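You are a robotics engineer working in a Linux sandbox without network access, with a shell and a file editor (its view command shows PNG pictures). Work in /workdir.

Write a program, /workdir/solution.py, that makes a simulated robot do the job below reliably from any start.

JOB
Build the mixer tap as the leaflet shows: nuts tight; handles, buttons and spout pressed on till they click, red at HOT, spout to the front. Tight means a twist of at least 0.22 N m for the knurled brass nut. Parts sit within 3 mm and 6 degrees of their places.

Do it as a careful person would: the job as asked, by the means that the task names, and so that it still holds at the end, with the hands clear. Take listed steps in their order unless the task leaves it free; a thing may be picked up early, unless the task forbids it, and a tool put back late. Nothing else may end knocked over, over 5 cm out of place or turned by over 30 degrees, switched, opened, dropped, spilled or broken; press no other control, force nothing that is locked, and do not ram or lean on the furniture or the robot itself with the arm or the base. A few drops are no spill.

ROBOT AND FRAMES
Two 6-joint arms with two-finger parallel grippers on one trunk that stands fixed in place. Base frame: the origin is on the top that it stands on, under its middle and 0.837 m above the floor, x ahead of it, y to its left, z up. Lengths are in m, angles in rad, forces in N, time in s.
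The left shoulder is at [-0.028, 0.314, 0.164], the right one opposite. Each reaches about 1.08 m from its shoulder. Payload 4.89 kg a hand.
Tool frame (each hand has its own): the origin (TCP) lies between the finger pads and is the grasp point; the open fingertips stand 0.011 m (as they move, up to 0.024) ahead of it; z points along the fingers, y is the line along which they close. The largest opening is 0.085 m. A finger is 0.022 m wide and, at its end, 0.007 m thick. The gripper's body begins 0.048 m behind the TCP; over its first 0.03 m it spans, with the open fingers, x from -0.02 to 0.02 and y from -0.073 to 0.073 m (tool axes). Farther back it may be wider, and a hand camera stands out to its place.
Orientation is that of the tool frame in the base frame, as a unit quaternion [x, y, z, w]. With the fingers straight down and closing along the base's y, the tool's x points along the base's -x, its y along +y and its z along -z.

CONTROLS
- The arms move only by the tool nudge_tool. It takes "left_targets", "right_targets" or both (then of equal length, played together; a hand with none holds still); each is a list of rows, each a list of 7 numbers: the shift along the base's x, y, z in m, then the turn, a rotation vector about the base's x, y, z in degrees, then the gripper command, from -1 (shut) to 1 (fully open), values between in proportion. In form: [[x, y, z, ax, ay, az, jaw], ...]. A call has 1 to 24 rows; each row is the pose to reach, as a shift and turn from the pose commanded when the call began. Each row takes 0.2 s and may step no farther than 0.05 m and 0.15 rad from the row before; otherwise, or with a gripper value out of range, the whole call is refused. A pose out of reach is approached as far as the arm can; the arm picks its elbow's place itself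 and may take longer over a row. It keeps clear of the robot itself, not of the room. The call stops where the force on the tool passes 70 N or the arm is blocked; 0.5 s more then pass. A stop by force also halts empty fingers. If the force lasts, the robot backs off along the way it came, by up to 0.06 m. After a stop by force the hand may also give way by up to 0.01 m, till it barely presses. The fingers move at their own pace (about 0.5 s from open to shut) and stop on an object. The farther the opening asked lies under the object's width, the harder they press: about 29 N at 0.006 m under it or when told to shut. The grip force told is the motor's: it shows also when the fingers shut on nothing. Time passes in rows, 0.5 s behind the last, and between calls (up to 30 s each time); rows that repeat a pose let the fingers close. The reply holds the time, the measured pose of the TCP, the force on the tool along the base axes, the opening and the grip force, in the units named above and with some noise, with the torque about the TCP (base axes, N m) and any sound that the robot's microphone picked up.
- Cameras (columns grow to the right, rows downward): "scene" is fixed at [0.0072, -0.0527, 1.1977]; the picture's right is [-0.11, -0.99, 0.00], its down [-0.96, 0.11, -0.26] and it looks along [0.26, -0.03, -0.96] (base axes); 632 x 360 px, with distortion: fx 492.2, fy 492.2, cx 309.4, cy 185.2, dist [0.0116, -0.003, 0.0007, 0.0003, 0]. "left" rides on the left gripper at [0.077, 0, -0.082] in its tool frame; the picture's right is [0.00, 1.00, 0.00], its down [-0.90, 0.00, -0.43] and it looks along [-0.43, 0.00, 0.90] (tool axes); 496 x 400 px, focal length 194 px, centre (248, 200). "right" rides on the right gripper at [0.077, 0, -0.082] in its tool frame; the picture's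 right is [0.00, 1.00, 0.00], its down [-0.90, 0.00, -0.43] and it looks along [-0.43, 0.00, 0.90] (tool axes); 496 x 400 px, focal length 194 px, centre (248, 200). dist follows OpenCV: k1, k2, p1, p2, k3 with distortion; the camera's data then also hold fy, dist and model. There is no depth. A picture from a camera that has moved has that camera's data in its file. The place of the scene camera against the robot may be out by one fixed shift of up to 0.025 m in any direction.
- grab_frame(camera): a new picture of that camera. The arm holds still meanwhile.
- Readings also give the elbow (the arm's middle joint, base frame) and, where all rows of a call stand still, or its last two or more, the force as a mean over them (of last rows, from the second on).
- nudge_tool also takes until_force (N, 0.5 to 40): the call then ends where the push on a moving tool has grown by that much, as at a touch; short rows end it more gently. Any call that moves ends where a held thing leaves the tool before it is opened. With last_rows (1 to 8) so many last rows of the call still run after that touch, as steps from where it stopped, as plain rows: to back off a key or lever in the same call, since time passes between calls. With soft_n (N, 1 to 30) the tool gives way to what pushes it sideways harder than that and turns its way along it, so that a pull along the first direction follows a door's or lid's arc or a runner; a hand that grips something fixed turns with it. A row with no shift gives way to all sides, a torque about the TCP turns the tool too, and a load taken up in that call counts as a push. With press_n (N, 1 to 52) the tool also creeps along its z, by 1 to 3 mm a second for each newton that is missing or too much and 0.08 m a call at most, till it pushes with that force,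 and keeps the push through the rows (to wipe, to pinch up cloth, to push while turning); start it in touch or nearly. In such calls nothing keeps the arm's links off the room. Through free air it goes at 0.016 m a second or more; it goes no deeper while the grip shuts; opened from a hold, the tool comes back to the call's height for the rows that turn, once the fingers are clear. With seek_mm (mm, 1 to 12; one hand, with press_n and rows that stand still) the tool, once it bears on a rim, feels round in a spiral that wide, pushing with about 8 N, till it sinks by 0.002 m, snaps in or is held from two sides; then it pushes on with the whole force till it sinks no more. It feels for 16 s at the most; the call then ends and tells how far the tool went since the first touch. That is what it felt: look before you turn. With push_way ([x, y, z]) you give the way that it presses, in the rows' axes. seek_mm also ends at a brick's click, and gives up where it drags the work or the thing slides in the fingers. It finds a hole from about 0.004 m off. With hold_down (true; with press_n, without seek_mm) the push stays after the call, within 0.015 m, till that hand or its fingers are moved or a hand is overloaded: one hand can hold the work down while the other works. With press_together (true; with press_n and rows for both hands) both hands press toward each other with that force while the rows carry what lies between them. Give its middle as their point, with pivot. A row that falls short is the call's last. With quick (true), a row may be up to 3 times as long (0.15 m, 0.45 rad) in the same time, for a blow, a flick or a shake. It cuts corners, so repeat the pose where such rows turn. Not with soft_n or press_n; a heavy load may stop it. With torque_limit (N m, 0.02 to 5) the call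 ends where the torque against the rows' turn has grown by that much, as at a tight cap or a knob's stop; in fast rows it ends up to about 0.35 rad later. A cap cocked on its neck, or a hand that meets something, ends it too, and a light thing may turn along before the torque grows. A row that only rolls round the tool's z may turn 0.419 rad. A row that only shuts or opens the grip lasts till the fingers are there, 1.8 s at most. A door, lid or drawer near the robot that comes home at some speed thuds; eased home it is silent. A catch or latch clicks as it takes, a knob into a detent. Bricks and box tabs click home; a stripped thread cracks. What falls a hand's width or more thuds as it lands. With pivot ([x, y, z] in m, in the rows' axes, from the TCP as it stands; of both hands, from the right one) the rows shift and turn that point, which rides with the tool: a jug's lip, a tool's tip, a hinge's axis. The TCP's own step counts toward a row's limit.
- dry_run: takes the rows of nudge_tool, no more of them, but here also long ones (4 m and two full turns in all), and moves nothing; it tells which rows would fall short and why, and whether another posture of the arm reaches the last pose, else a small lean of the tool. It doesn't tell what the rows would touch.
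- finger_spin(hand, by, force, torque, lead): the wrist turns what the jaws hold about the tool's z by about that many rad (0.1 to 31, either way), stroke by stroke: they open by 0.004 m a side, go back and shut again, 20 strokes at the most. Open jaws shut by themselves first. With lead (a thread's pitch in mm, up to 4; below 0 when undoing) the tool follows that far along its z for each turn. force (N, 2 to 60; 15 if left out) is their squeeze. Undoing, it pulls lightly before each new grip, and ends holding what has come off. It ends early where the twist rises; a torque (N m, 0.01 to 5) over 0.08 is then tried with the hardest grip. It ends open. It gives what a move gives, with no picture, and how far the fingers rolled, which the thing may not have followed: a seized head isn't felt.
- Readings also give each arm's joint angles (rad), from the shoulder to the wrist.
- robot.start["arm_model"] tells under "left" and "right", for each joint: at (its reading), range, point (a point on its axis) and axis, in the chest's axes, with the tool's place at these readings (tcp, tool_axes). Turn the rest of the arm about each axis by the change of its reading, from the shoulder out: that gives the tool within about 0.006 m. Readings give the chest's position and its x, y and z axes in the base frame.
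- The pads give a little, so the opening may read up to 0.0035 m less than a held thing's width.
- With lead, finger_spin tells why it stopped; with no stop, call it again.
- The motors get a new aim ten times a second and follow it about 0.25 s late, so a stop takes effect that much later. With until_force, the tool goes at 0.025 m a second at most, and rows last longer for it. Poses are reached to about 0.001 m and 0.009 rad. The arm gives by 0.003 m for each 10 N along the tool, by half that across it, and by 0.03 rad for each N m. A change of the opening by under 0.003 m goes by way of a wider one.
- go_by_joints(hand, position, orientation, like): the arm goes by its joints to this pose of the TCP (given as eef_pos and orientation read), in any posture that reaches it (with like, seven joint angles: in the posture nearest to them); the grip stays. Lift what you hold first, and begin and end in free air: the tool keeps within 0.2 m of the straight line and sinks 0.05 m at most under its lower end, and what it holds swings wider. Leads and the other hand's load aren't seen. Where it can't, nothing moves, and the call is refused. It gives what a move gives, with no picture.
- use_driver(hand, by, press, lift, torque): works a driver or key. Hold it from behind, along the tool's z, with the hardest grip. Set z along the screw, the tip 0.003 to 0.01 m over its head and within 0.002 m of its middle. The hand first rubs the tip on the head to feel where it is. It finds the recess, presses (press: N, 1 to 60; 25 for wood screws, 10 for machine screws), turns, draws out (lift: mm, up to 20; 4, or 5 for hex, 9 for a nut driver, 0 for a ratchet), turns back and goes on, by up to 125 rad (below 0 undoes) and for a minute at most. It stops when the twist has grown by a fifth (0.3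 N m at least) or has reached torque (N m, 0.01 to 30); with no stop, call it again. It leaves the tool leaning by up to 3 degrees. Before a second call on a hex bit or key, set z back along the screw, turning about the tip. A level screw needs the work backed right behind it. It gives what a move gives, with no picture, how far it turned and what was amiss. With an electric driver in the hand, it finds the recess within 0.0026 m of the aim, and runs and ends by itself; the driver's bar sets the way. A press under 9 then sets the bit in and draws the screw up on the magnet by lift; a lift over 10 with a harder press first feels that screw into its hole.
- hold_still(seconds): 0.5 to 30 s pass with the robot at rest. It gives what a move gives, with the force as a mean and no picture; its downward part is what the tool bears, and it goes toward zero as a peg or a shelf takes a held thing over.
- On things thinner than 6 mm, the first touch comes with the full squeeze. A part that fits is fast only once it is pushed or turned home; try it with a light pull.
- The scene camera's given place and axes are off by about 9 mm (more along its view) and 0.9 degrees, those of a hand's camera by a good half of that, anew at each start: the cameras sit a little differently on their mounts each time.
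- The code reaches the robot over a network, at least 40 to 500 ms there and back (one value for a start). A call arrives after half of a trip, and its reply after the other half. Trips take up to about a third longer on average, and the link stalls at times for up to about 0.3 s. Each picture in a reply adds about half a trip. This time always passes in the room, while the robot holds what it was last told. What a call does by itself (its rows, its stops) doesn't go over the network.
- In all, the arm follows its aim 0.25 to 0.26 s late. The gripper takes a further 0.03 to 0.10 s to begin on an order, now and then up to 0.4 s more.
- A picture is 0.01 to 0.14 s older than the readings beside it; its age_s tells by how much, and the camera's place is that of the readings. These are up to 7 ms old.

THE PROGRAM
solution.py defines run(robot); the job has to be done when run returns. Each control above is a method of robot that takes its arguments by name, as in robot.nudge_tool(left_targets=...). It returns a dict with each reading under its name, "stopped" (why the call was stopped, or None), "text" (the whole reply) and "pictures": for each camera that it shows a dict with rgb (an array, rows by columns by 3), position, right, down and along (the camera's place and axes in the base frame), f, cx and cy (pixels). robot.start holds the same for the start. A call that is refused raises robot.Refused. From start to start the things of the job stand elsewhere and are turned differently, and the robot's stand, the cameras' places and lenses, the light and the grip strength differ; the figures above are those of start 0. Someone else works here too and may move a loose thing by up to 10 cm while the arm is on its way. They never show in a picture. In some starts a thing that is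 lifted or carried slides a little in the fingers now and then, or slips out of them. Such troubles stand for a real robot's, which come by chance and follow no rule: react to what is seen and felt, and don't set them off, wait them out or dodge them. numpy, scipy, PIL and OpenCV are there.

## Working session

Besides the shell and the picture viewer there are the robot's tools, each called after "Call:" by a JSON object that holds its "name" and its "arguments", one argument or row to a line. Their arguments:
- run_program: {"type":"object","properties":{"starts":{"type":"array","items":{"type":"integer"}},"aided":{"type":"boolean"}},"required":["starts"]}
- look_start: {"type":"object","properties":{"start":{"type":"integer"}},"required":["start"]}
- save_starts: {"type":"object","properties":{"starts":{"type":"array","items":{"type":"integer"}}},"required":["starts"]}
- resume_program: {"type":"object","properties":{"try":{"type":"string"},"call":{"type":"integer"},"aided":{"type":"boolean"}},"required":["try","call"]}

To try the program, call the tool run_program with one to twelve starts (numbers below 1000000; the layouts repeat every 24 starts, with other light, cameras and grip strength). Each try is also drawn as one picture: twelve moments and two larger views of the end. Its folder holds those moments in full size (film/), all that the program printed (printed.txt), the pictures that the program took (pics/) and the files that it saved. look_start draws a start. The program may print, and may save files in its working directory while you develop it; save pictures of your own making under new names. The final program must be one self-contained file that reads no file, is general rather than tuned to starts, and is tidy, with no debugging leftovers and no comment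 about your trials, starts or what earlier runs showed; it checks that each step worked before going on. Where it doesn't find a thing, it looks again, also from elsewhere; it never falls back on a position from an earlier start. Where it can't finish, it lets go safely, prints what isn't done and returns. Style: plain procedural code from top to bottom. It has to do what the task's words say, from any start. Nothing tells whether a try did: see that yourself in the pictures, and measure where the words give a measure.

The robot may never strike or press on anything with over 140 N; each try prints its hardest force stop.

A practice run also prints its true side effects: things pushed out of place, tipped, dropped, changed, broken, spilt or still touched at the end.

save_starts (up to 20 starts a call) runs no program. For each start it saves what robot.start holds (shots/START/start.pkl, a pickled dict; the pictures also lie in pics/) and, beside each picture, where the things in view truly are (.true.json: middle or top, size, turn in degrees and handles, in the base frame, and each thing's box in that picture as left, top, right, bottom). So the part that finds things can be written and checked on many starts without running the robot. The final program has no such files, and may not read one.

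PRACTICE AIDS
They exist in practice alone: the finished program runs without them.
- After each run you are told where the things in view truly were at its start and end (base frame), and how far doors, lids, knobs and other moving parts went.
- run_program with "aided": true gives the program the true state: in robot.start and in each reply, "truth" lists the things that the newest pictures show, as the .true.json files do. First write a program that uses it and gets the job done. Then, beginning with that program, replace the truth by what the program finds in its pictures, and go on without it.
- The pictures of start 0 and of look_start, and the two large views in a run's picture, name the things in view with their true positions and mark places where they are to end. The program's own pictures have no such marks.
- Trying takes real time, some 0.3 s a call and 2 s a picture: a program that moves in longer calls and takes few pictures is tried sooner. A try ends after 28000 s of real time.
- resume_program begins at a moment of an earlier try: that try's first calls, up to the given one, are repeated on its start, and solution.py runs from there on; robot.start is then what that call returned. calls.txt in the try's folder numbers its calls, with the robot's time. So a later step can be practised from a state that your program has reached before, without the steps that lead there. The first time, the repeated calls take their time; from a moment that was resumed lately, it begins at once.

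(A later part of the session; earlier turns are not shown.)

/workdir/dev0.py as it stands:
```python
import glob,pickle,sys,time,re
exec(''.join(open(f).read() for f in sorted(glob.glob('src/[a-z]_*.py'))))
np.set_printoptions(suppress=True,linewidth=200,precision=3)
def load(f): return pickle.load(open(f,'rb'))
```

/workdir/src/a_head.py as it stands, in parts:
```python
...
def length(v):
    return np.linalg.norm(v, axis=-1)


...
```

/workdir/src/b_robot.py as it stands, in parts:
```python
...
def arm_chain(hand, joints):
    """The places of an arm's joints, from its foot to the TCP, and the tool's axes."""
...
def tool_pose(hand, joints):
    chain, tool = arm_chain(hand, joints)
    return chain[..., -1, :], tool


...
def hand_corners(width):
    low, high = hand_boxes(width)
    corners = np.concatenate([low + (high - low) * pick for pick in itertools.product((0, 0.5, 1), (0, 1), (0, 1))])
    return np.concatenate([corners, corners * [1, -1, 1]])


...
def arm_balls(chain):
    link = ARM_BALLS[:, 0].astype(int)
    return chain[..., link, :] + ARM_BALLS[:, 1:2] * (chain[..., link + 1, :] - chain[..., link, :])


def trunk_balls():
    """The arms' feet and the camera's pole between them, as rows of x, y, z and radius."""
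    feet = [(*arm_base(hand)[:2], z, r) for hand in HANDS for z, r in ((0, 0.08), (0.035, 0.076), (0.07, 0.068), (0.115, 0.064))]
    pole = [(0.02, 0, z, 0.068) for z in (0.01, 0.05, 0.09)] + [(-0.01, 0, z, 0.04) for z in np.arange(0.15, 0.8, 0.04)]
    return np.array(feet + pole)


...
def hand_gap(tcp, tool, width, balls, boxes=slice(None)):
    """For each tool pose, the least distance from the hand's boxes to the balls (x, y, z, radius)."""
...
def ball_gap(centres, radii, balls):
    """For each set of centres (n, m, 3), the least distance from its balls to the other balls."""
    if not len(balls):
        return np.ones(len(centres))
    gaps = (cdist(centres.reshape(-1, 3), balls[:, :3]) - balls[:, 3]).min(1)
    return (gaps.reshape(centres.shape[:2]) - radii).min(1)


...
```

```bash
cd /workdir && cat old/src1/b_shapes.py old/src1/c_cam.py old/src1/d_fit.py dev.py
```

```text
# ---------------------------------------------------------------- the kit

# Round parts: convex pieces as (radius, height) in mm from the foot up, then further rims that show.
FOOT = [[(9, 0), (9, 8)], [(12.5, 8), (12.5, 10.5)]]
SHAPES = {
    "seal": ([[(8.6, 0), (9, 0.6), (9, 5.4), (8.6, 6)]], [(3.8, 6)]),
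    "button": ([[(8.8, 0), (8.8, 8.5), (7.8, 10)]], []),
    "cartridge": (FOOT + [[(8.9, 10.5), (8.9, 26), (8.3, 26.6)], [(3.9, 26.6), (3.9, 52), (3.2, 52.6)]], []),
    "riser": (FOOT + [[(7.5, 10.5), (7.5, 102)]], [(7.5, 102)]),
    "nut": ([[(18, 0), (18, 14.3), (17.3, 15)]], [(17.7, 14.7), (10, 15)]),
    "cover": ([[(22, 0), (22, 18), (21, 24), (18, 29), (13, 33), (8, 34)]], [(4.7, 34)]),
    "spring": ([[(12, 0), (12, 60)]], [(9, 60)]),
    "collar": ([[(14, 0), (14, 10)]], [(14, 10), (8.5, 10)]),
    "socket": ([[(22, 30), (22, 44)], [(13, 44), (13, 56)]], [(13, 56), (10.3, 56)]),
}


# ---------------------------------------------------------------- pictures

def make_view(picture, tcp, tool, width):
    """A hand camera's picture with its colour planes, their slopes and the hand's pose."""
    logs = cv2.GaussianBlur(np.log(picture["rgb"].astype(np.float32) + 10), (0, 0), 0.6)
    red, green, blue = cv2.split(logs)
    planes = cv2.merge([(red + green + blue) / 3, 1.5 * (red - green), 1.5 * (green - blue)])
    axes = Rotation.from_matrix(np.column_stack([picture[k] for k in ("right", "down", "along")])).as_matrix()
    place = np.array(picture["position"])
    return dict(rgb=picture["rgb"], planes=planes, f=picture["f"], centre=np.array([picture["cx"], picture["cy"]]) - 0.5,
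                du=cv2.Sobel(planes, -1, 1, 0, scale=1 / 8), dv=cv2.Sobel(planes, -1, 0, 1, scale=1 / 8),
                given=(place, axes), place=place, axes=axes, tcp=tcp, tool=tool, width=width)


def correct_view(view, mount):
    place, axes = view["given"]
    view["place"], view["axes"] = place + axes @ mount[:3] * MM, axes @ turn(np.radians(mount[3:]))
    return view


def project(view, points):
    local = (points - view["place"]) @ view["axes"]
    return view["centre"] + view["f"] * local[..., :2] / np.maximum(local[..., 2:], 0.01)


def rays(view, pixels):
    flat = (pixels - view["centre"]) / view["f"]
    return np.concatenate([flat, np.ones_like(flat[..., :1])], -1) @ view["axes"].T


def on_level(view, pixels, height):
    way = rays(view, pixels)
    return view["place"] + way * (height - view["place"][2]) / np.minimum(way[..., 2:], -1e-3)


def sample(image, pixels):
    grid = pixels.reshape(-1, pixels.shape[-2], 2).astype(np.float32)
    values = cv2.remap(image, grid, None, cv2.INTER_LINEAR, borderMode=cv2.BORDER_REPLICATE)
    return values.reshape(pixels.shape[:-1] + image.shape[2:])


def in_sight(view, points, margin=MM):
    """Which points lie in the picture and are not hidden by the camera's own gripper."""
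    half, tip = view["width"] / 2, tip_reach(view["width"])
    boxes = [(0.011, half, half + 0.009, tip - 0.038, tip), (0.012, half + 0.002, half + 0.016, tip - 0.04, tip - 0.015),
             (0.02, half - 0.002, half + 0.03, -0.07, tip - 0.036), (0.02, half - 0.016, 0.08, -0.08, tip - 0.05),
             (0.038, 0.0, 0.09, -0.12, -0.052)]
    eye = (view["place"] - view["tcp"]) @ view["tool"]
    way = (points - view["place"]) @ view["tool"] + 1e-9
    pixels = project(view, points)
    clear = ((pixels > 2) & (pixels < np.array(view["rgb"].shape[1::-1]) - 3)).all(-1)
    for (x, inner, outer, back, front), side in itertools.product(boxes, (1, -1)):
        a = (np.array([-x - margin, side * (inner - margin), back]) - eye) / way
        b = (np.array([x + margin, side * (outer + margin), front + margin]) - eye) / way
        enter, leave = np.minimum(a, b).max(-1), np.maximum(a, b).min(-1)
        clear &= ~((enter < leave) & (enter < 1) & (leave > 0))
    return clear


def keypoints(view):
    grey = view["planes"][..., 0]
    grey = np.clip(128 + 170 * (grey - cv2.GaussianBlur(grey, (0, 0), 12)), 0, 255).astype(np.uint8)
    points, marks = cv2.SIFT_create(2000, contrastThreshold=0.02, enable_precise_upscale=True).detectAndCompute(grey, None)
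    pixels = np.array([p.pt for p in points])
    keep = in_sight(view, view["place"] + rays(view, pixels), 0.012)
    flat = np.column_stack([(pixels - view["centre"]) / view["f"], np.ones(len(pixels))])
    return flat[keep], np.sqrt(marks / marks.sum(1, keepdims=True))[keep]


def calibrate(views):
    """How a hand camera really sits (mm, degrees), its uncertainty, and the points it matched in the room."""
    found = [keypoints(v) for v in views]
    pairs = [(i, j, found[i][0][a.queryIdx], found[j][0][a.trainIdx])
             for i, j in itertools.combinations(range(len(views)), 2)
             for a, b in cv2.BFMatcher().knnMatch(found[i][1], found[j][1], k=2) if a.distance < 0.8 * b.distance]
    first, second, flat_a, flat_b = (np.array(c) for c in zip(*pairs))
    places, axes = (np.array([v["given"][k] for v in views]) for k in (0, 1))

    def meet(mount):
        eyes, looks = places + axes @ mount[:3] * MM, axes @ turn(np.radians(mount[3:]))
        a, b = np.einsum("nij,nj->ni", looks[first], flat_a), np.einsum("nij,nj->ni", looks[second], flat_b)
        base, normal = eyes[second] - eyes[first], np.cross(a, b)
        size = np.linalg.norm(normal, axis=1)
        s, t = ((np.cross(base, w) * normal).sum(1) / size ** 2 for w in (b, a))
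        points = (eyes[first] + a * s[:, None] + eyes[second] + b * t[:, None]) / 2
        scale = views[0]["f"] / np.hypot(s, t)
        return (base * normal).sum(1) / size * scale, points, np.minimum(s, t), size * scale

    mount = np.zeros(6)
    for gate, soft in ((15, 4), (4, 1), (1.5, 0.3), (1, 0.2)):
        gaps, points, depth, spread = meet(mount)
        good = (abs(gaps) < gate) & (depth > 0.07) & (depth < 0.7) & (points[:, 2] > -0.03)
        on_top = good & (points[:, 0] < 0.13) & (abs(points[:, 2]) < 0.004) & (gate < 2)

        def misfit(guess):
            gaps, points, _, spread = meet(guess)
            return np.concatenate([gaps[good], 0.7 * (points[:, 2] * spread)[on_top], guess[:3] * 0.02, guess[3:] * 0.1])

        result = least_squares(misfit, mount, loss="cauchy", f_scale=soft)
        mount = result.x
    doubt = 0.2 * np.sqrt(np.diag(np.linalg.inv(result.jac.T @ result.jac)))[:3].max()
    gaps, points, depth, spread = meet(mount)
    return mount, doubt, points[good & (abs(gaps) < 0.5) & (spread > 120)]


# ---------------------------------------------------------------- outlines of round parts

RING = np.column_stack([np.cos(np.arange(48) * np.pi / 24), np.sin(np.arange(48) * np.pi / 24), np.zeros(48)])


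def local_rings(rings):
    rings = np.array(rings, float) * MM
    return rings[:, None, :1] * RING + rings[:, None, 1:] * UP


def outline(view, kind, origin, axis):
    """Points on the edges that a round part shows in this view, with the edges' normals in the picture."""
    pieces, rims = SHAPES[kind]
    axes = frame_about(axis)
    eye = (view["place"] - origin) @ axes
    loops = []
    for piece in pieces:
        points = local_rings(piece).reshape(-1, 3)
        hull = cv2.convexHull(project(view, origin + points @ axes.T).astype(np.float32), returnPoints=False)
        loops.append(points[hull[:, 0]])
    loops += list(local_rings(rims)) if rims else []
    starts, steps = [], []
    for loop in loops:
        loop = np.vstack([loop, loop[:1]])
        way = np.concatenate([[0], np.cumsum(np.linalg.norm(np.diff(project(view, origin + loop @ axes.T), axis=0), axis=1))])
        at = np.linspace(0, way[-1], int(np.clip(way[-1] / 2.5, 8, 70)) + 1)
        even = np.column_stack([np.interp(at, way, loop[:, k]) for k in range(3)])
        starts.append((even[1:] + even[:-1]) / 2)
        steps.append(np.diff(even, axis=0))
    local, steps = np.vstack(starts), np.vstack(steps)
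    march = local[:, None] + unit(eye - local)[:, None] * np.arange(1.5, 45, 1.5)[:, None] * MM
    hidden = np.zeros(len(local), bool)
    for piece in pieces:
        radii, heights = np.array(piece).T * MM
        bound = np.interp(march[..., 2], heights, radii, left=0, right=0) - 0.6 * MM
        hidden |= (np.hypot(march[..., 0], march[..., 1]) < bound).any(1)
    points = origin + local @ axes.T
    along = unit(project(view, points + steps @ axes.T / 2) - project(view, points - steps @ axes.T / 2))
    keep = ~hidden & in_sight(view, points)
    return points[keep], along[keep, ::-1] * [1, -1]


def edge_profiles(view, points, normals, offsets):
    """How clearly an edge of the expected direction shows at each offset (px) from each point."""
    pixels = project(view, points)[:, None] + normals[:, None] * offsets[:, None]
    du, dv = sample(view["du"], pixels), sample(view["dv"], pixels)
    nu, nv = normals[:, :1, None], normals[:, 1:, None]
    across, along = np.linalg.norm(du * nu + dv * nv, axis=2), np.linalg.norm(dv * nu - du * nv, axis=2)
    return np.maximum(across - 1.5 * along, 0)


def edge_evidence(views, outlines, pivot, reach):
    """Edge profiles of all outline points, and how far (px) a shift or a turn about the pivot moves each."""
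    offsets = np.arange(-reach, reach + 0.1, 0.5)
    profiles, slopes = [np.zeros((0, len(offsets)))], [np.zeros((0, 6))]
    for view, (points, normals) in zip(views, outlines):
        if len(points):
            profiles.append(edge_profiles(view, points, normals, offsets))
            shift = np.column_stack([((project(view, points + e * 1e-4) - project(view, points)) * normals).sum(1) * 1e4
                                     for e in np.eye(3)])
            slopes.append(np.column_stack([shift, np.cross(points - pivot, shift)]))
    return offsets, np.vstack(profiles), np.vstack(slopes)


def best_shift(views, outlines, pivot, shifts):
    """Of the shifts given, the one that lays the outlines best on edges, with its score."""
    nearest = min(np.linalg.norm(v["place"] - pivot) for v in views)
    reach = np.ceil(1.3 * np.linalg.norm(shifts, axis=1).max() * views[0]["f"] / nearest) + 2
    offsets, profiles, slopes = edge_evidence(views, outlines, pivot, reach)
    if len(profiles) < 12:
        return shifts[0] * 0, 0.0
    profiles = profiles / (profiles + 0.05)
    index = np.clip(np.rint((shifts @ slopes[:, :3].T + reach) * 2).astype(int), 0, len(offsets) - 1)
    scores = profiles[np.arange(len(profiles)), index].mean(1)
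    return shifts[scores.argmax()], scores.max()


def best_twist(views, outlines, pivot, freedoms, blur):
    """The small motion, made of the given freedoms (rows: shift, turn), that draws the outlines onto edges."""
    offsets, profiles, slopes = edge_evidence(views, outlines, pivot, np.ceil(3 * blur) + 1)
    if len(profiles) < 12:
        return np.zeros(6), 0.0
    slopes = slopes @ freedoms.T
    weights = profiles ** 2 / (profiles.max(1, keepdims=True) + 0.03) ** 2
    amount = np.zeros(len(freedoms))
    for _ in range(12):
        pull = weights * np.exp(-0.5 * ((offsets - (slopes @ amount)[:, None]) / blur) ** 2)
        amount = np.linalg.solve(slopes.T @ (slopes * pull.sum(1)[:, None]) + 0.02 * np.eye(len(amount)),
                                 slopes.T @ (pull @ offsets))
    near = abs(offsets - (slopes @ amount)[:, None]) <= 0.75
    clarity = (profiles * near).max(1)
    return amount @ freedoms, (clarity / (clarity + 0.05)).mean()


def freedoms(shifts=(), hinges=()):
    return np.array([[*s * MM, 0, 0, 0] for s in shifts] + [[0, 0, 0, *h * 0.03] for h in hinges])


def refine(views, kind, origin, axis, shifts, hinges=(), blurs=(1.5, 1.0, 0.7)):
    """A round part's pose after its outline is drawn onto the edges, and how well it then fits."""
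    middle = SHAPES[kind][0][-1][-1][1] * MM / 2
    for blur in blurs:
        pivot = origin + axis * middle
        twist, score = best_twist(views, [outline(v, kind, origin, axis) for v in views], pivot, freedoms(shifts, hinges), blur)
        axis = turn(twist[3:]) @ axis
        origin = pivot + twist[:3] - axis * middle
    return origin, axis, score


def shift_grid(first, second, reach, step):
    steps = np.arange(-reach, reach + step / 2, step)
    return np.array([a * first + b * second for a in steps for b in steps if np.hypot(a, b) <= reach * 1.05])

import glob,pickle,sys
exec(''.join(open(f).read() for f in sorted(glob.glob('src/[a-z]_*.py'))))
np.set_printoptions(suppress=True,linewidth=200,precision=2)
def load(f): return pickle.load(open(f,'rb'))
def loadview(f,mount=None,h=None):
    p=load(f); r=p['read']
    if h is None: h=min(('left','right'),key=lambda h:np.linalg.norm(np.array(r[h+'_eef_pos'])-p['position']))
    v=make_view(p,np.array(r[h+'_eef_pos']),Rotation.from_quat(r[h+'_orientation']).as_matrix(),r[h+'_grip_width']); v['truth']=p.get('truth'); v['hand']=h
    if mount is not None: correct_view(v,np.array(mount[h] if isinstance(mount,dict) else mount))
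    return v
M0={'left':[3.78,-1.43,-7.17,0.17,0.08,0.06],'right':[1.28,-6.94,6.25,0.14,-0.39,-0.24]}
M2={'left':[-3.91,-1.59,-14.57,-0.25,0.32,0.32],'right':[1.43,-5.34,14.43,-0.25,0.02,0.18]}
def V(run,n,m=M0): return loadview(glob.glob(f'runs/{run}*/s{n:03d}*')[0],m)
def zoom(v,centre,pts,half=50,size=380,text='',gamma=0.7):
    c=project(v,np.array(centre)); s=size/(2*half)
    im=cv2.warpAffine(v['rgb'][...,::-1].copy(),np.array([[s,0,size/2-s*c[0]],[0,s,size/2-s*c[1]]]),(size,size),flags=cv2.INTER_CUBIC)
    im=(255*(im/255.)**gamma).astype(np.uint8)
    if len(pts):
      for u in (project(v,pts)-c)*s+size/2: cv2.circle(im,(int(u[0]*8),int(u[1]*8)),8,(0,255,0),-1,cv2.LINE_AA,3)
    cv2.putText(im,text,(3,13),0,0.42,(0,255,255),1); return im
def sheet(ims,nc,name='v/a.png'):
    ims=list(ims)
    while len(ims)%nc: ims.append(ims[0]*0)
    cv2.imwrite(name,np.vstack([np.hstack(ims[i:i+nc]) for i in range(0,len(ims),nc)]))
```

```bash
cd /workdir && cat explib.py && cat e9.py | head -80 && ls runs | head -80
```

```text
import numpy as np
from scipy.spatial.transform import Rotation as Rot
UP=np.array([0,0,1.0])
def frames(h,q):
    s=1 if h=='right' else -1
    B=np.array([0.06,-0.42*s,0.164]); phi=s*q[0]
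    u=np.array([np.cos(phi),np.sin(phi),0]); n=s*np.array([-np.sin(phi),np.cos(phi),0])
    sh=B+0.138*n; e1=sh+0.425*(np.sin(q[1])*u+np.cos(q[1])*UP); e2=e1-0.131*n
    w1=e2+0.392*(np.sin(q[1]+q[3])*u+np.cos(q[1]+q[3])*UP); w2=w1+0.127*n
    a=q[1]+q[3]-q[4]; e=np.cos(a)*u-np.sin(a)*UP; dn=-np.sin(a)*u-np.cos(a)*UP
    w3=w2+0.1*e
    tz=np.sin(q[5])*dn+np.cos(q[5])*n
    tx=-np.cos(q[6])*e+s*np.sin(q[6])*np.cross(tz,-e)
    R=np.stack([tx,np.cross(tz,tx),tz],1)
    return dict(B=B,sh=sh,e1=e1,e2=e2,w1=w1,w2=w2,w3=w3,tcp=w3+0.242*tz,R=R)
def ik(h,p,R,flip=1):
    s=1 if h=='right' else -1
    B=np.array([0.06,-0.42*s,0.164]); tz=R[:,2]; w3=np.asarray(p)-0.242*tz-B
    r=np.hypot(*w3[:2])
    if r<0.135: return None
    phi=np.arctan2(w3[1],w3[0])-s*np.arcsin(0.134/r)
    u=np.array([np.cos(phi),np.sin(phi),0]); n=s*np.array([-np.sin(phi),np.cos(phi),0])
    dn=tz-(tz@n)*n; dn=flip*dn/np.linalg.norm(dn)
    a=np.arctan2(-dn@u,-dn[2]); e=np.cos(a)*u-np.sin(a)*UP
    w1=w3-0.1*e; x,z=w1@u,w1[2]
    c=(x*x+z*z-0.425**2-0.392**2)/(2*0.425*0.392)
    if abs(c)>1: return None
    q4=np.arccos(c); q2=np.arctan2(x,z)-np.arctan2(0.392*np.sin(q4),0.425+0.392*c)
    q5=(q2+q4-a+1.3)%(2*np.pi)-1.3
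    return np.array([s*((phi+np.pi)%(2*np.pi)-np.pi),q2,0,q4,q5,np.arctan2(tz@dn,tz@n),np.arctan2(s*R[:,0]@np.cross(tz,-e),-R[:,0]@e)])
import pickle, cv2, time
np.set_printoptions(precision=4,suppress=True,linewidth=200)
S = {}
def log(*a):
    with open('log.txt','a') as f: print(*a,file=f)
def begin(robot):
    S['robot']=robot; S['r']=robot.start
    S['jaw']={h:(1.0 if robot.start[h+'_gripper_force']<5 else -1.0) for h in('left','right')}
    S['n']=0; S['cmd']={h:pose(h) for h in('left','right')}
def pose(h):
    r=S['r']; return np.array(r[h+'_eef_pos']), Rot.from_quat(r[h+'_orientation']).as_matrix()
def joints(h): return np.array(S['r'][h+'_joint angles'])
def down(yaw=0, pitch=0):
    return (Rot.from_euler('z',yaw,degrees=True)*Rot.from_euler('y',-pitch,degrees=True)*Rot.from_quat([0,1,0,0])).as_matrix()
def call(name,**kw):
    r=getattr(S['robot'],name)(**kw)
    if 'left_eef_pos' in r: S['r']=r
    return r
def brief(r,h):
    return ' | '.join(l for l in r['text'].split('\n') if not l.startswith(('chest','right' if h=='left' else 'left',h+'_joint',h+'_elbow',h+' joints')))
def play(h,path,hold=0,**kw):
    path=path+[path[-1]]*hold
    for i in range(0,len(path),24):
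        p0,R0=S['cmd'][h]; part=path[i:i+24]
        rows=[[*map(float,p-p0),*map(float,np.degrees(Rot.from_matrix(R@R0.T).as_rotvec())),S['jaw'][h]] for p,R in part]
        r=call('nudge_tool',**{h+'_targets':rows},**kw)
        S['cmd'][h]=part[-1]
        if r['stopped'] or kw or np.linalg.norm(pose(h)[0]-part[-1][0])>0.006:
            S['cmd'][h]=pose(h)
            if r['stopped']: log('  STOP',r['stopped'][:200].replace('the force on the tool changed by as much as was asked; the commanded pose now lies on the row\'s line, as far along as the tool got','touch')); return r
    return r
def move(h,p=None,R=None,jaw=None,step=0.04,rstep=0.13,hold=0,**kw):
    if jaw is not None: S['jaw'][h]=jaw
    p0,R0=S['cmd'][h]
    d=np.zeros(3) if p is None else np.array(p)-p0
    w=np.zeros(3) if R is None else Rot.from_matrix(R@R0.T).as_rotvec()
    n=max(1,int(np.ceil(max(np.linalg.norm(d)/step,np.linalg.norm(w)/rstep))))
    return play(h,[(p0+d*k/n,Rot.from_rotvec(w*k/n).as_matrix()@R0) for k in range(1,n+1)],hold,**kw)
def movej(h,q):
    q0=joints(h)
    for n in range(1,200):
        F=[frames(h,q0+(q-q0)*k/n) for k in range(n+1)]
        if all(np.linalg.norm(a['tcp']-b['tcp'])<0.043 and Rot.from_matrix(a['R']@b['R'].T).magnitude()<0.135 for a,b in zip(F,F[1:])): break
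    path=[(f['tcp'],f['R']) for f in F[1:]]
    for i in range(0,n,20): r=play(h,path[i:i+20])
    return r
def jawof(w): return float(np.clip(w/0.085*2-1,-1,1))
def snap(c,name=None):
    r=call('grab_frame',camera=c)
    S['n']+=1
    d=dict(r['pictures'][c]); d['truth']=r.get('truth'); d['read']={k:v for k,v in S['r'].items() if k not in('pictures','truth')}
    pickle.dump(d,open(f"s{S['n']:03d}_{name or c}.pkl",'wb'))
    return r
def setjaw(h,w,n=3):
    S['jaw'][h]=jawof(w); return play(h,[S['cmd'][h]]*n)
def settle(h,p,tol=0.0004,tries=5):
    for k in range(tries):
        e=np.array(p)-pose(h)[0]
        if np.linalg.norm(e[:2])<tol and abs(e[2])<2*tol: break
        if np.linalg.norm(e)>0.008: log('FAR',e,brief(S['r'],h)); raise SystemExit
        move(h,S['cmd'][h][0]+e*0.8)
def travel(h,p,R,z=0.2):
    p0=S['cmd'][h][0]; move(h,[p0[0],p0[1],max(z,p0[2])]); move(h,[p[0],p[1],max(z,p[2])],R); return move(h,p,R,step=0.025)
def ext(w): return 0.024-0.0565*(1-np.sqrt(1-((w/2-0.0065)/0.0565)**2))
def park_right():
    p,R=pose('right'); move('right',[p[0],p[1],0.36])
    q=joints('right'); q[0]=np.radians(-165); q[6]=0; movej('right',q)
def say(tag,h):
    r=S['r']; log(tag,'t',r['clock'],'p',np.round(np.array(r[h+'_eef_pos'])*1000,1),'F',r[h+'_wrist_force'],'T',r[h+'_torque'],'w',r[h+'_grip_width'],r[h+'_gripper_force'],{k:str(v)[:330] for k,v in r.items() if not k.startswith(('left_','right_','chest','head','left joints','right joints')) and k not in('text','clock','truth','pictures','stopped') and v is not None})
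def tr(r,name):
    log('   truth',[(t['centre'],t['tilt'],t['yaw']) for t in r['truth'] if name in t['name']])

def still(h,n=2,**kw): return play(h,[S['cmd'][h]]*n,**kw)
def grab(h,xy,ztip,w,R,wopen,z=0.17,squeeze=None):
    setjaw(h,wopen); p=np.array([*xy,ztip+ext(w)])
    travel(h,p+[0,0,0.004],R,z); move(h,p); settle(h,p); snap(h,'pre')
    setjaw(h,0 if squeeze is None else w-squeeze,5); say('grip',h)
    return pose(h)[0]

def tilted(xy,z,yaw,pitch,w,ahead=0.004):
    R=down(yaw,pitch); f=np.array([np.cos(np.radians(yaw)),np.sin(np.radians(yaw)),0])
    return np.array([*xy,z])+f*ahead-R[:,2]*ext(w),R
def dry(h,p,R):
    p0,R0=S['cmd'][h]
    r=S['robot'].dry_run(**{h+'_targets':[[*map(float,p-p0),*map(float,np.degrees(Rot.from_matrix(R@R0.T).as_rotvec())),S['jaw'][h]]]}); log('dry',r['text'][:400])
import re
def probe(h,p,R,out):
    q=ik(h,p,R)
    if q is None or abs(q[6])>3.0 or q[3]>2.86: return
    q0=joints(h); p0,R0=S['cmd'][h]; n=12
    Q=[q0+(q-q0)*k/n for k in range(1,n+1)]; F=[frames(h,x) for x in Q]
    rows=[[*map(float,f['tcp']-p0),*map(float,np.degrees(Rot.from_matrix(f['R']@R0.T).as_rotvec())),S['jaw'][h]] for f in F]
    try: t=S['robot'].dry_run(**{h+'_targets':rows})['text']
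    except Exception as e: t='refused '+str(e)
    out.append(dict(h=h,Q=np.array(Q),q0=q0,other=joints('left' if h=='right' else 'right'),text=t,w=S['r'][h+'_grip_width']))
def run(robot):
    begin(robot); rng=np.random.default_rng(0); out=[]
    move('left',[0.36,-0.02,0.2],down(0))
    move('right',[0.25,-0.8,0.33]); movej('right',ik('right',[0.42,-0.45,0.3],down(30))); move('right',[0.36,-0.3,0.3],down(90)); move('right',[0.36,-0.19,0.27],down(90,60))
    for y,w in [(0,0.085),(-90,0.085),(-90,0.05),(-90,0.02),(-180,0.02),(90,0.036)]:
        if y==90: move('left',None,down(-60))
        move('left',None,down(y)); setjaw('left',w); snap('right','hand')
    move('left',None,down(0)); move('left',[0.3,0.27,0.3]); snap('scene')
    move('right',[0.36,-0.3,0.3],down(90)); move('right',[0.44,-0.42,0.25],down(-20)); setjaw('right',0.05); setjaw('left',0.05)
    while len(out)<230:
        a=np.radians(rng.uniform(-70,80)); r=rng.uniform(0.11,0.3)
        p=np.array([0.06+r*np.cos(a),-0.42+r*np.sin(a),rng.choice([0.025,0.025,0.1,0.2])])
        probe('right',p,down(rng.uniform(-180,180),rng.choice([0,0,20,35,-20,-35])),out)
    while len(out)<290:
        probe('right',np.array([rng.uniform(0.12,0.3),rng.uniform(-0.2,0.15),rng.choice([0.03,0.08,0.2])]),down(rng.uniform(-180,180),rng.choice([0,20,35,45])),out)
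    movej('right',ik('right',[0.46,-0.5,0.33],down(-20))); movej('right',np.array([-1.0,0.0,0,1.5,1.5,1.571,0])); movej('right',np.array([np.radians(-168),0.1,0,1.4,1.5,1.571,0]))
    move('left',[0.36,-0.15,0.25],down(-60)); snap('scene')
    while len(out)<400:
        a=np.radians(rng.uniform(-30,100)); r=rng.uniform(0.11,0.24)
        p=np.array([0.06+r*np.cos(a),-0.42+r*np.sin(a),rng.choice([0.025,0.025,0.1,0.2])])
        probe('left',p,down(rng.uniform(-180,180),rng.choice([0,0,20,35,-20,-35])),out)
    while len(out)<460:
        probe('left',np.array([rng.uniform(0.12,0.3),rng.uniform(-0.2,0.15),rng.choice([0.03,0.08,0.2])]),down(rng.uniform(-180,180),rng.choice([0,20,35,45])),out)
    pickle.dump(out,open('probes.pk','wb'))
003_start0
004_start0
005_start0
006_start1
007_start0
007_start1
007_start10
007_start11
007_start2
007_start3
007_start4
007_start5
007_start6
007_start7
007_start8
007_start9
008_start12
008_start13
008_start14
008_start15
008_start16
008_start17
008_start18
008_start19
008_start20
008_start21
008_start22
008_start23
009_start0
009_start2
010_start0
011_start0
012_start0
013_start0
014_start0
015_start0
016_start0
017_start0
018_start0
019_start0
020_start0
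021_start0
022_start0
023_start0
024_start0
```

View /workdir/start0/pics/000_scene.png

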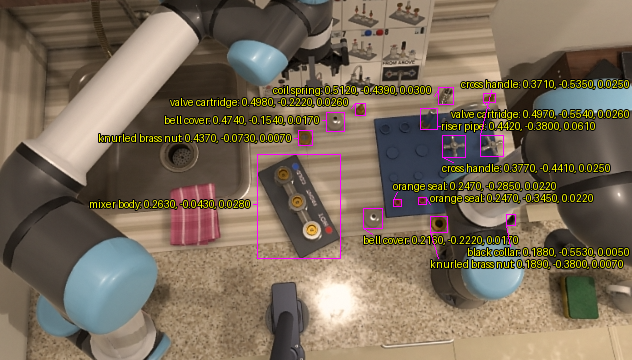

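```bash
cd /workdir && cat sheet.py t3.py && ls runs/009_start0 | head -30 && python3 sheet.py 009 1 3 "[8,9,10,11,12,13]" 2>&1 | tail -3
```

```text
import cv2,numpy as np,pickle,glob,sys
d=sorted(glob.glob('runs/*'))[-1] if sys.argv[1]=='last' else glob.glob(f'runs/{sys.argv[1]}*')[0]
sc=float(sys.argv[2]); nc=int(sys.argv[3])
fs=sorted(glob.glob(d+'/s*.pkl'))
if len(sys.argv)>4 and sys.argv[4]!='all': fs=[f for f in fs if int(f.split('/')[-1][1:4]) in eval(sys.argv[4])]
crop=eval(sys.argv[5]) if len(sys.argv)>5 else None
ims=[]
for f in fs:
    im=pickle.load(open(f,'rb'))['rgb'][...,::-1].copy()
    if im.shape[:2]!=(400,496): im=cv2.copyMakeBorder(cv2.resize(im,(496,282),interpolation=cv2.INTER_AREA),0,118,0,0,0)
    if crop: im=im[crop[1]:crop[3],crop[0]:crop[2]]
    im=cv2.resize(im,None,fx=sc,fy=sc,interpolation=cv2.INTER_CUBIC)
    cv2.putText(im,f.split('/')[-1][:-4],(3,14),0,0.5,(0,255,0),1); ims.append(im)
while len(ims)%nc: ims.append(ims[0]*0)
cv2.imwrite('v/a.png',np.vstack([np.hstack(ims[i:i+nc]) for i in range(0,len(ims),nc)]))
import pickle,numpy as np,cv2
L=pickle.load(open('layouts.pkl','rb'))
col={'bell':(160,160,160),'black':(0,0,0),'blue b':(255,0,0),'coil':(0,160,0),'cross':(200,0,200),'knur':(0,200,255),'orange':(0,120,255),'red':(0,0,255),'riser':(255,200,0),'valve':(0,120,160),'swan':(200,200,0)}
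ims=[]
S=330
for i in range(24):
    im=np.full((250,330,3),255,np.uint8)
    P=lambda x,y:(int((0.25-y)*S),int((0.72-x)*S))
    cv2.circle(im,P(0.06,-0.42),int(0.075*S),(0,0,0),1); cv2.circle(im,P(0.0,0),int(0.06*S),(0,0,0),1)
    for t in L[i]:
        x,y,z=t['centre']; n=t['name']; c=[v for k,v in col.items() if n.startswith(k)]
        if c and 'board' not in n and n!='swan neck': cv2.circle(im,P(x,y),max(2,int(t['size'][0]/2*S)),c[0],-1 if t['tilt']==0 else 2)
        else:
            a=np.radians(t['yaw'] if t['yaw'] is not None else 0); u=np.array([np.cos(a),np.sin(a)])*t['size'][0]/2; w=np.array([-np.sin(a),np.cos(a)])*t['size'][1]/2
            cv2.polylines(im,[np.array([P(*(np.array([x,y])+s*u+r*w)) for s,r in((1,1),(1,-1),(-1,-1),(-1,1))])],True,(100,100,100),1)
            if n=='mixer body': cv2.circle(im,P(*(np.array([x,y])-u*0.7-w*0.7)),3,(0,0,255),-1)
            else: cv2.putText(im,n[:5],P(x,y),0,0.3,(90,90,90))
    cv2.putText(im,str(i),(3,15),0,0.6,(0,0,0),2); cv2.rectangle(im,(0,0),(329,249),(0,0,0)); ims.append(im)
cv2.imwrite('v/a.png',np.vstack([np.hstack(ims[i:i+5]+[ims[0]*0]*(5-len(ims[i:i+5]))) for i in range(0,24,5)]))
for t in L[0]+L[3]:
    if not any(t['name'].startswith(k) for k in col) or 'board' in t['name'] or 'swan' in t['name']: print(t)
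calls.txt
film
film.png
pics
printed.txt
s001_calR.pkl
s002_calR.pkl
s003_calR.pkl
s004_calR.pkl
s005_calR.pkl
s006_calR.pkl
s007_calR.pkl
s008_calR.pkl
s009_calL.pkl
s010_calL.pkl
s011_calL.pkl
s012_calL.pkl
s013_calL.pkl
s014_calL.pkl
s015_calL.pkl
s016_calL.pkl
solution.py
```

```bash
cd /workdir && python3 sheet.py 009 1 4 "[1,2,3,4,5,6,9,12]" && cp v/a.png v/b.png && python3 t3.py
```

```text
{'name': 'mixer body', 'centre': [0.263, -0.043, 0.028], 'size': [0.24, 0.11, 0.056], 'yaw': 22.0, 'tilt': 0, 'foot_top_z': [0.0, 0.056]}
{'name': 'mixer body', 'centre': [0.344, -0.124, 0.028], 'size': [0.24, 0.11, 0.056], 'yaw': 93.0, 'tilt': 0, 'foot_top_z': [0.0, 0.056]}
```

View /workdir/v/b.png

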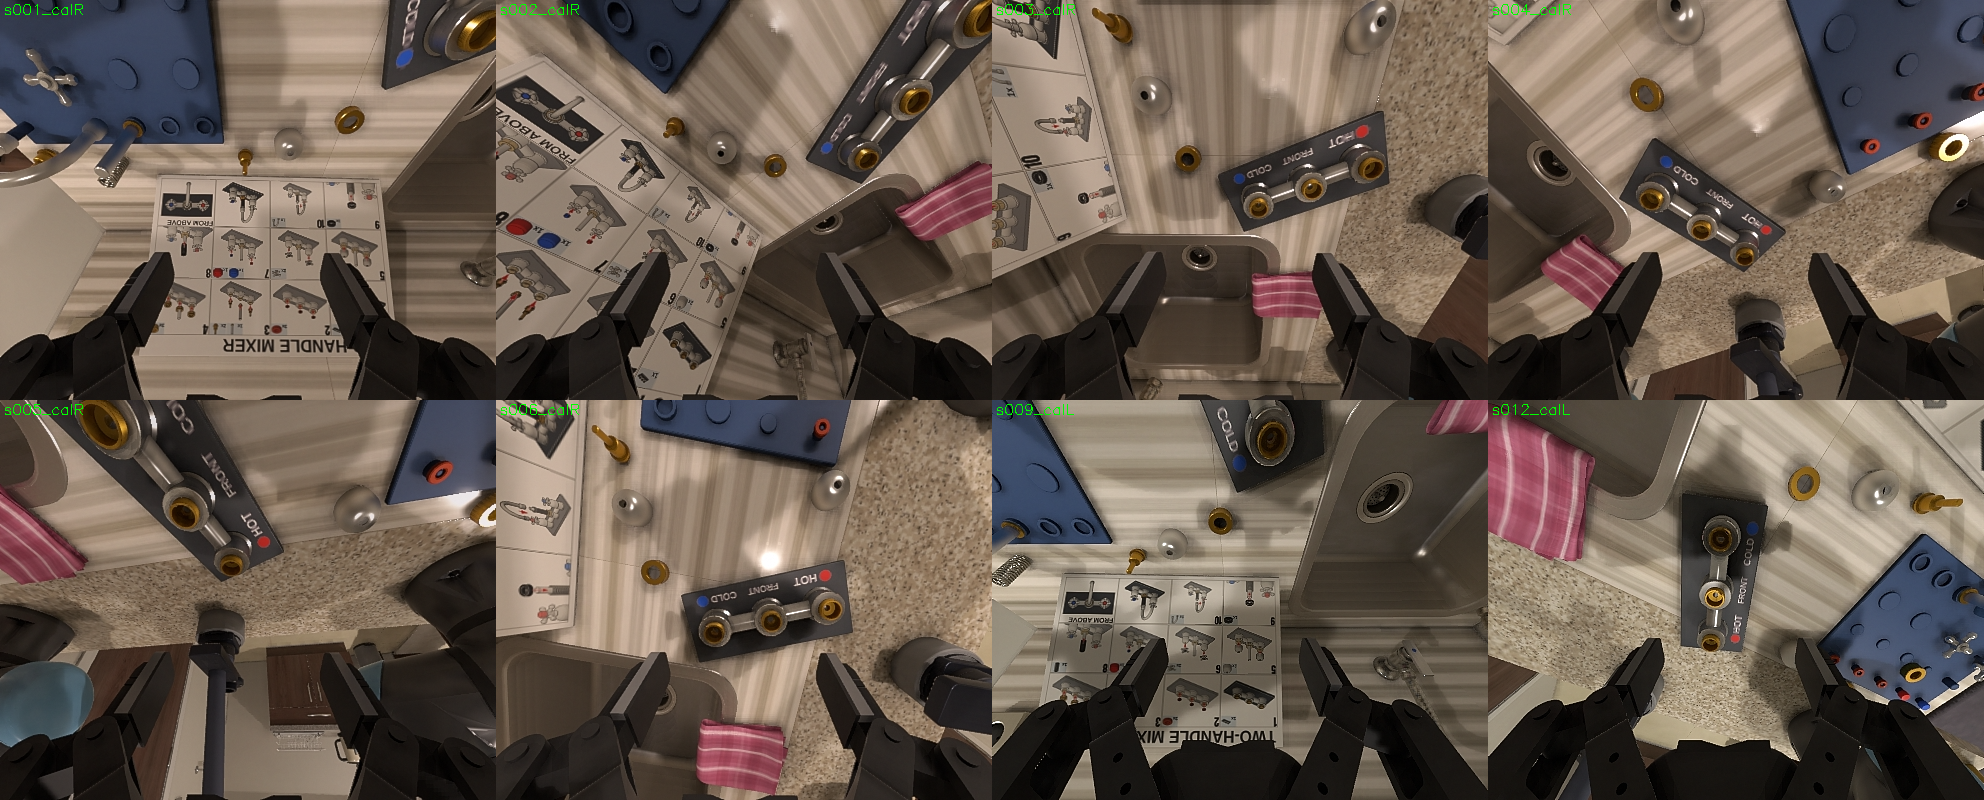

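View /workdir/v/a.png

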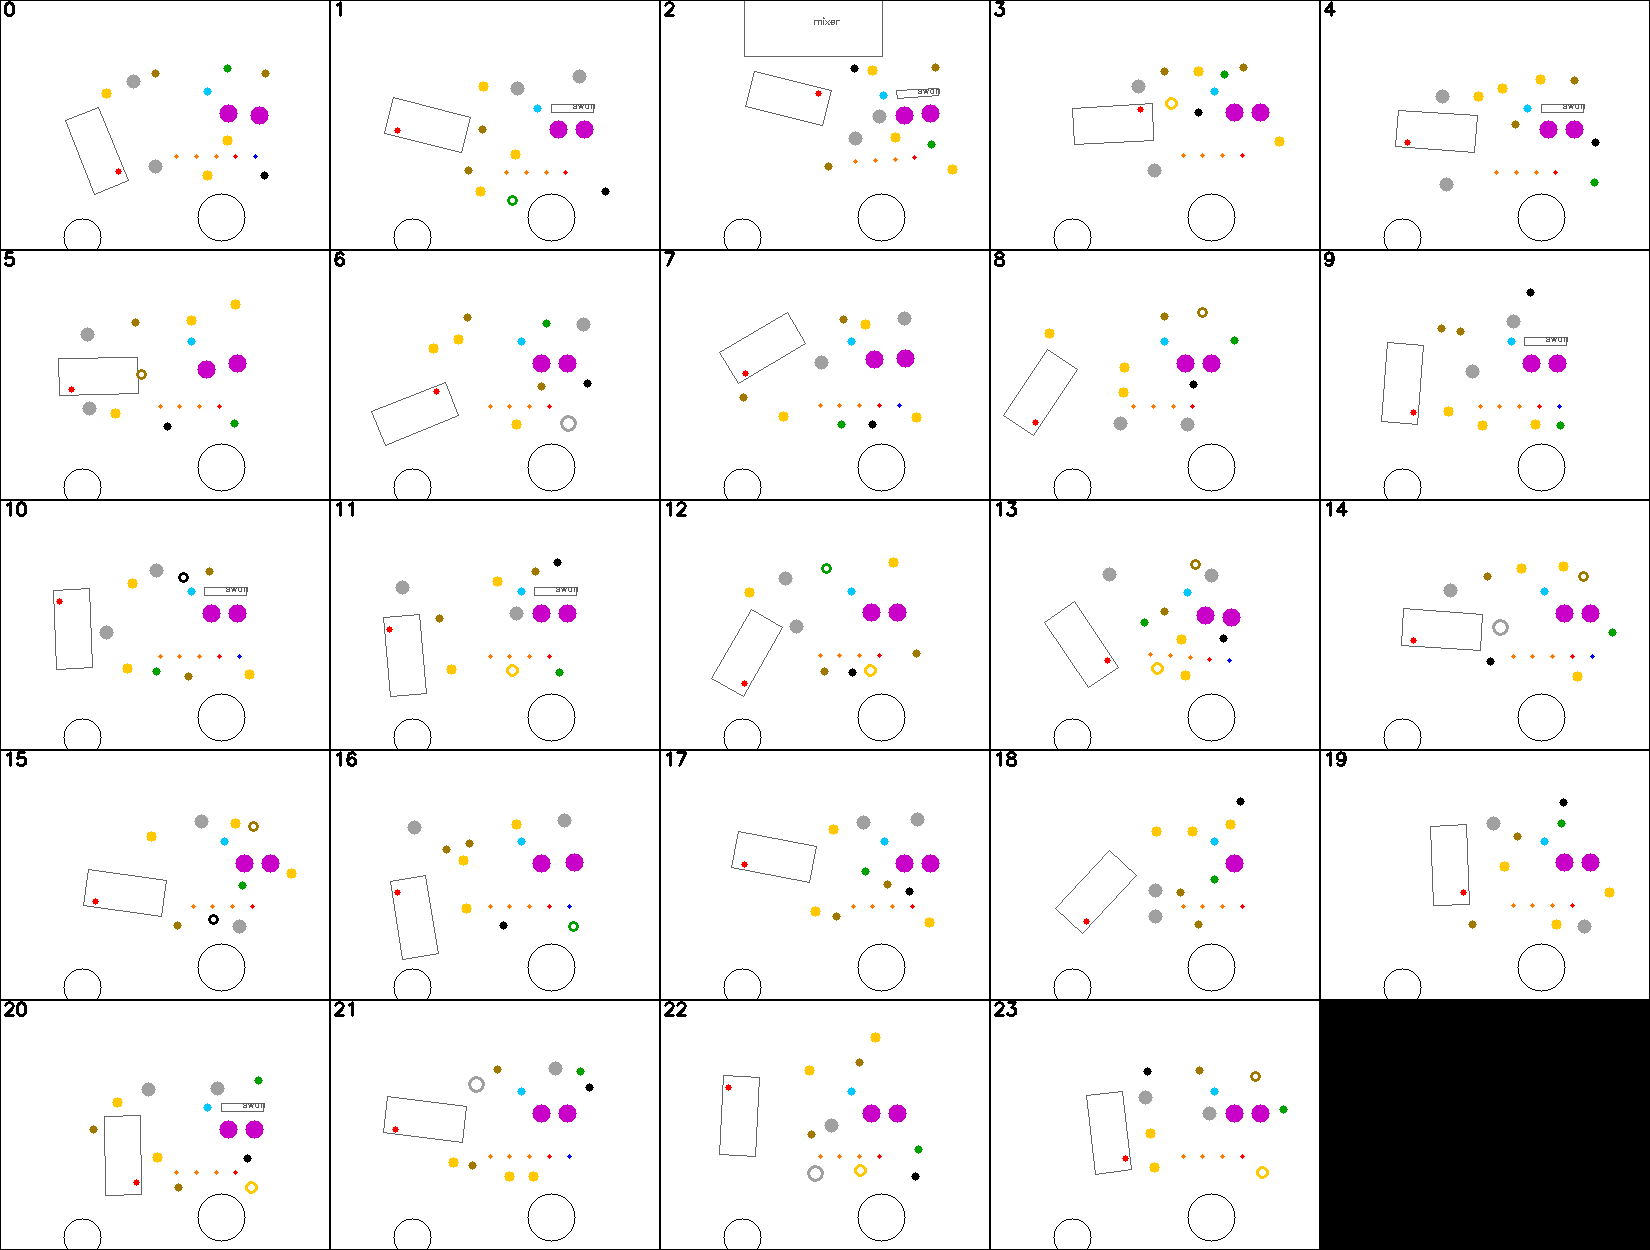

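```bash
cd /workdir && cat > t2.py <<'E'
from dev0 import *
P=load('runs/024_start0/probes.pk')
six=lambda q:np.delete(np.array(q),2,-1)
def terms(hand,joints,width,other_joints):
    chain, tool = arm_chain(hand, joints)
    balls, radii = arm_balls(chain), ARM_BALLS[:, 2]
    other_chain, other_tool = arm_chain(HANDS[hand == "left"], other_joints)
    other_hand = other_chain[-1] + hand_corners(FULL_OPENING)[::2] @ other_tool.T
    T=trunk_balls(); O=np.vstack([np.column_stack([arm_balls(other_chain), radii]),np.column_stack([other_hand, np.full(len(other_hand), 0.012)])])
    own = np.concatenate([balls, np.broadcast_to(radii[:, None], balls.shape[:2] + (1,))], -1)[:, ARM_BALLS[:, 0] < 4]
    folded = length(balls[:, WRIST, None] - balls[:, None, INNER_ARM]) - radii[WRIST, None] - radii[INNER_ARM]
    b = ARM_BALLS[:, 0] > 1
    return np.array([ball_gap(balls[:, b], radii[b], T[:8]),ball_gap(balls[:, b], radii[b], T[8:]),ball_gap(balls[:, b], radii[b], O), folded.min((1, 2)),
       hand_gap(chain[:, -1], tool, width, T[:8]),hand_gap(chain[:, -1], tool, width, T[8:]),hand_gap(chain[:, -1], tool, width, O), hand_gap(chain[:, -1], tool, width, own)]).T
N='armfeet armpole armother folded handfeet handpole handother handown'.split()
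ok=[];bad=[]
for p in P:
    if 'at its end' in p['text']: continue
    Q=six(p['Q']); tcp,R=tool_pose(p['h'],Q)
    g=terms(p['h'],Q,p['w'],six(p['other']))
    m=re.search(r'\(row (\d+).*short by ([\d.]+) m',p['text'])
    r=int(m[1])-1 if m else len(Q)
    if m: bad.append((g[r],float(m[2]),p['h'],tcp[r],Q[r],p['text'][:150]))
    ok+=[(x,p['h'],a,q,p['text'][:200]) for x,a,q in zip(g[:r],tcp,Q)]
G=np.array([o[0] for o in ok]); B=np.array([b[0] for b in bad])
for k,n in enumerate(N):
    i=G[:,k].argmin(); sel=B.argmin(1)==k
    print(n,'ok neg',(G[:,k]<0).sum(),'min %.3f'%G[i,k],ok[i][1:4],'| bad',sel.sum(),np.percentile(B[sel,k],[0,25,50,75,100]) if sel.any() else '')
import collections
print(collections.Counter(re.sub(r'[-\d.]+','#',o[4])[:130] for o in ok if o[0].min()<-0.005).most_common(5))
E
python3 t2.py
```

```text
armfeet ok neg 0 min 0.039 ('left', array([ 0.188, -0.279,  0.066]), array([ 1.315,  0.885,  0.992,  1.488,  1.911, -0.587])) | bad 0 
armpole ok neg 211 min -0.066 ('left', array([ 0.198, -0.298,  0.207]), array([1.287, 1.047, 0.309, 0.859, 1.843, 2.45 ])) | bad 34 [-0.084 -0.054 -0.042 -0.015  0.015]
armother ok neg 4 min -0.021 ('right', array([0.348, 0.038, 0.12 ]), array([1.008, 0.432, 1.696, 1.807, 2.156, 1.774])) | bad 5 [-0.042 -0.029 -0.019 -0.015 -0.002]
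folded ok neg 0 min 0.019 ('right', array([ 0.31 , -0.398,  0.025]), array([-0.475, -0.343,  2.774,  2.432,  1.571,  0.228])) | bad 23 [-0.005 -0.002  0.004  0.015  0.018]
handfeet ok neg 0 min 0.011 ('right', array([ 0.175, -0.449,  0.025]), array([-0.598, -0.301,  2.746,  1.968,  1.968, -0.642])) | bad 5 [-0.013  0.002  0.012  0.014  0.03 ]
handpole ok neg 14 min -0.042 ('left', array([ 0.187, -0.055,  0.079]), array([1.304, 0.327, 2.353, 3.146, 2.145, 0.728])) | bad 2 [-0.055 -0.052 -0.05  -0.047 -0.044]
handother ok neg 0 min 0.009 ('left', array([ 0.237, -0.313,  0.112]), array([1.326, 0.78 , 1.17 , 1.907, 2.129, 1.499])) | bad 3 [0.001 0.003 0.004 0.004 0.005]
handown ok neg 0 min 0.004 ('right', array([ 0.181, -0.326,  0.137]), array([ 0.216, -1.027,  2.647,  1.666,  1.858,  1.172])) | bad 52 [-0.011 -0.002  0.005  0.011  0.024]
[('every row is in reach', 107), ("left hand would fall short: row # (row #: the arm would meet the robot's body; short by # m and # rad; no clear posture reaches th", 21), ('left hand would fall short: row # (row #: the arm would meet the other arm; short by # m and # rad; no clear posture reaches the l', 20), ('left hand would fall short: row #, # (row #: the arm would meet the other arm; short by # m and # rad; no clear posture reaches th', 10), ("right hand would fall short: row # (row #: the arm would meet the robot's body; short by # m and # rad; no clear posture reaches t", 6)]
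```

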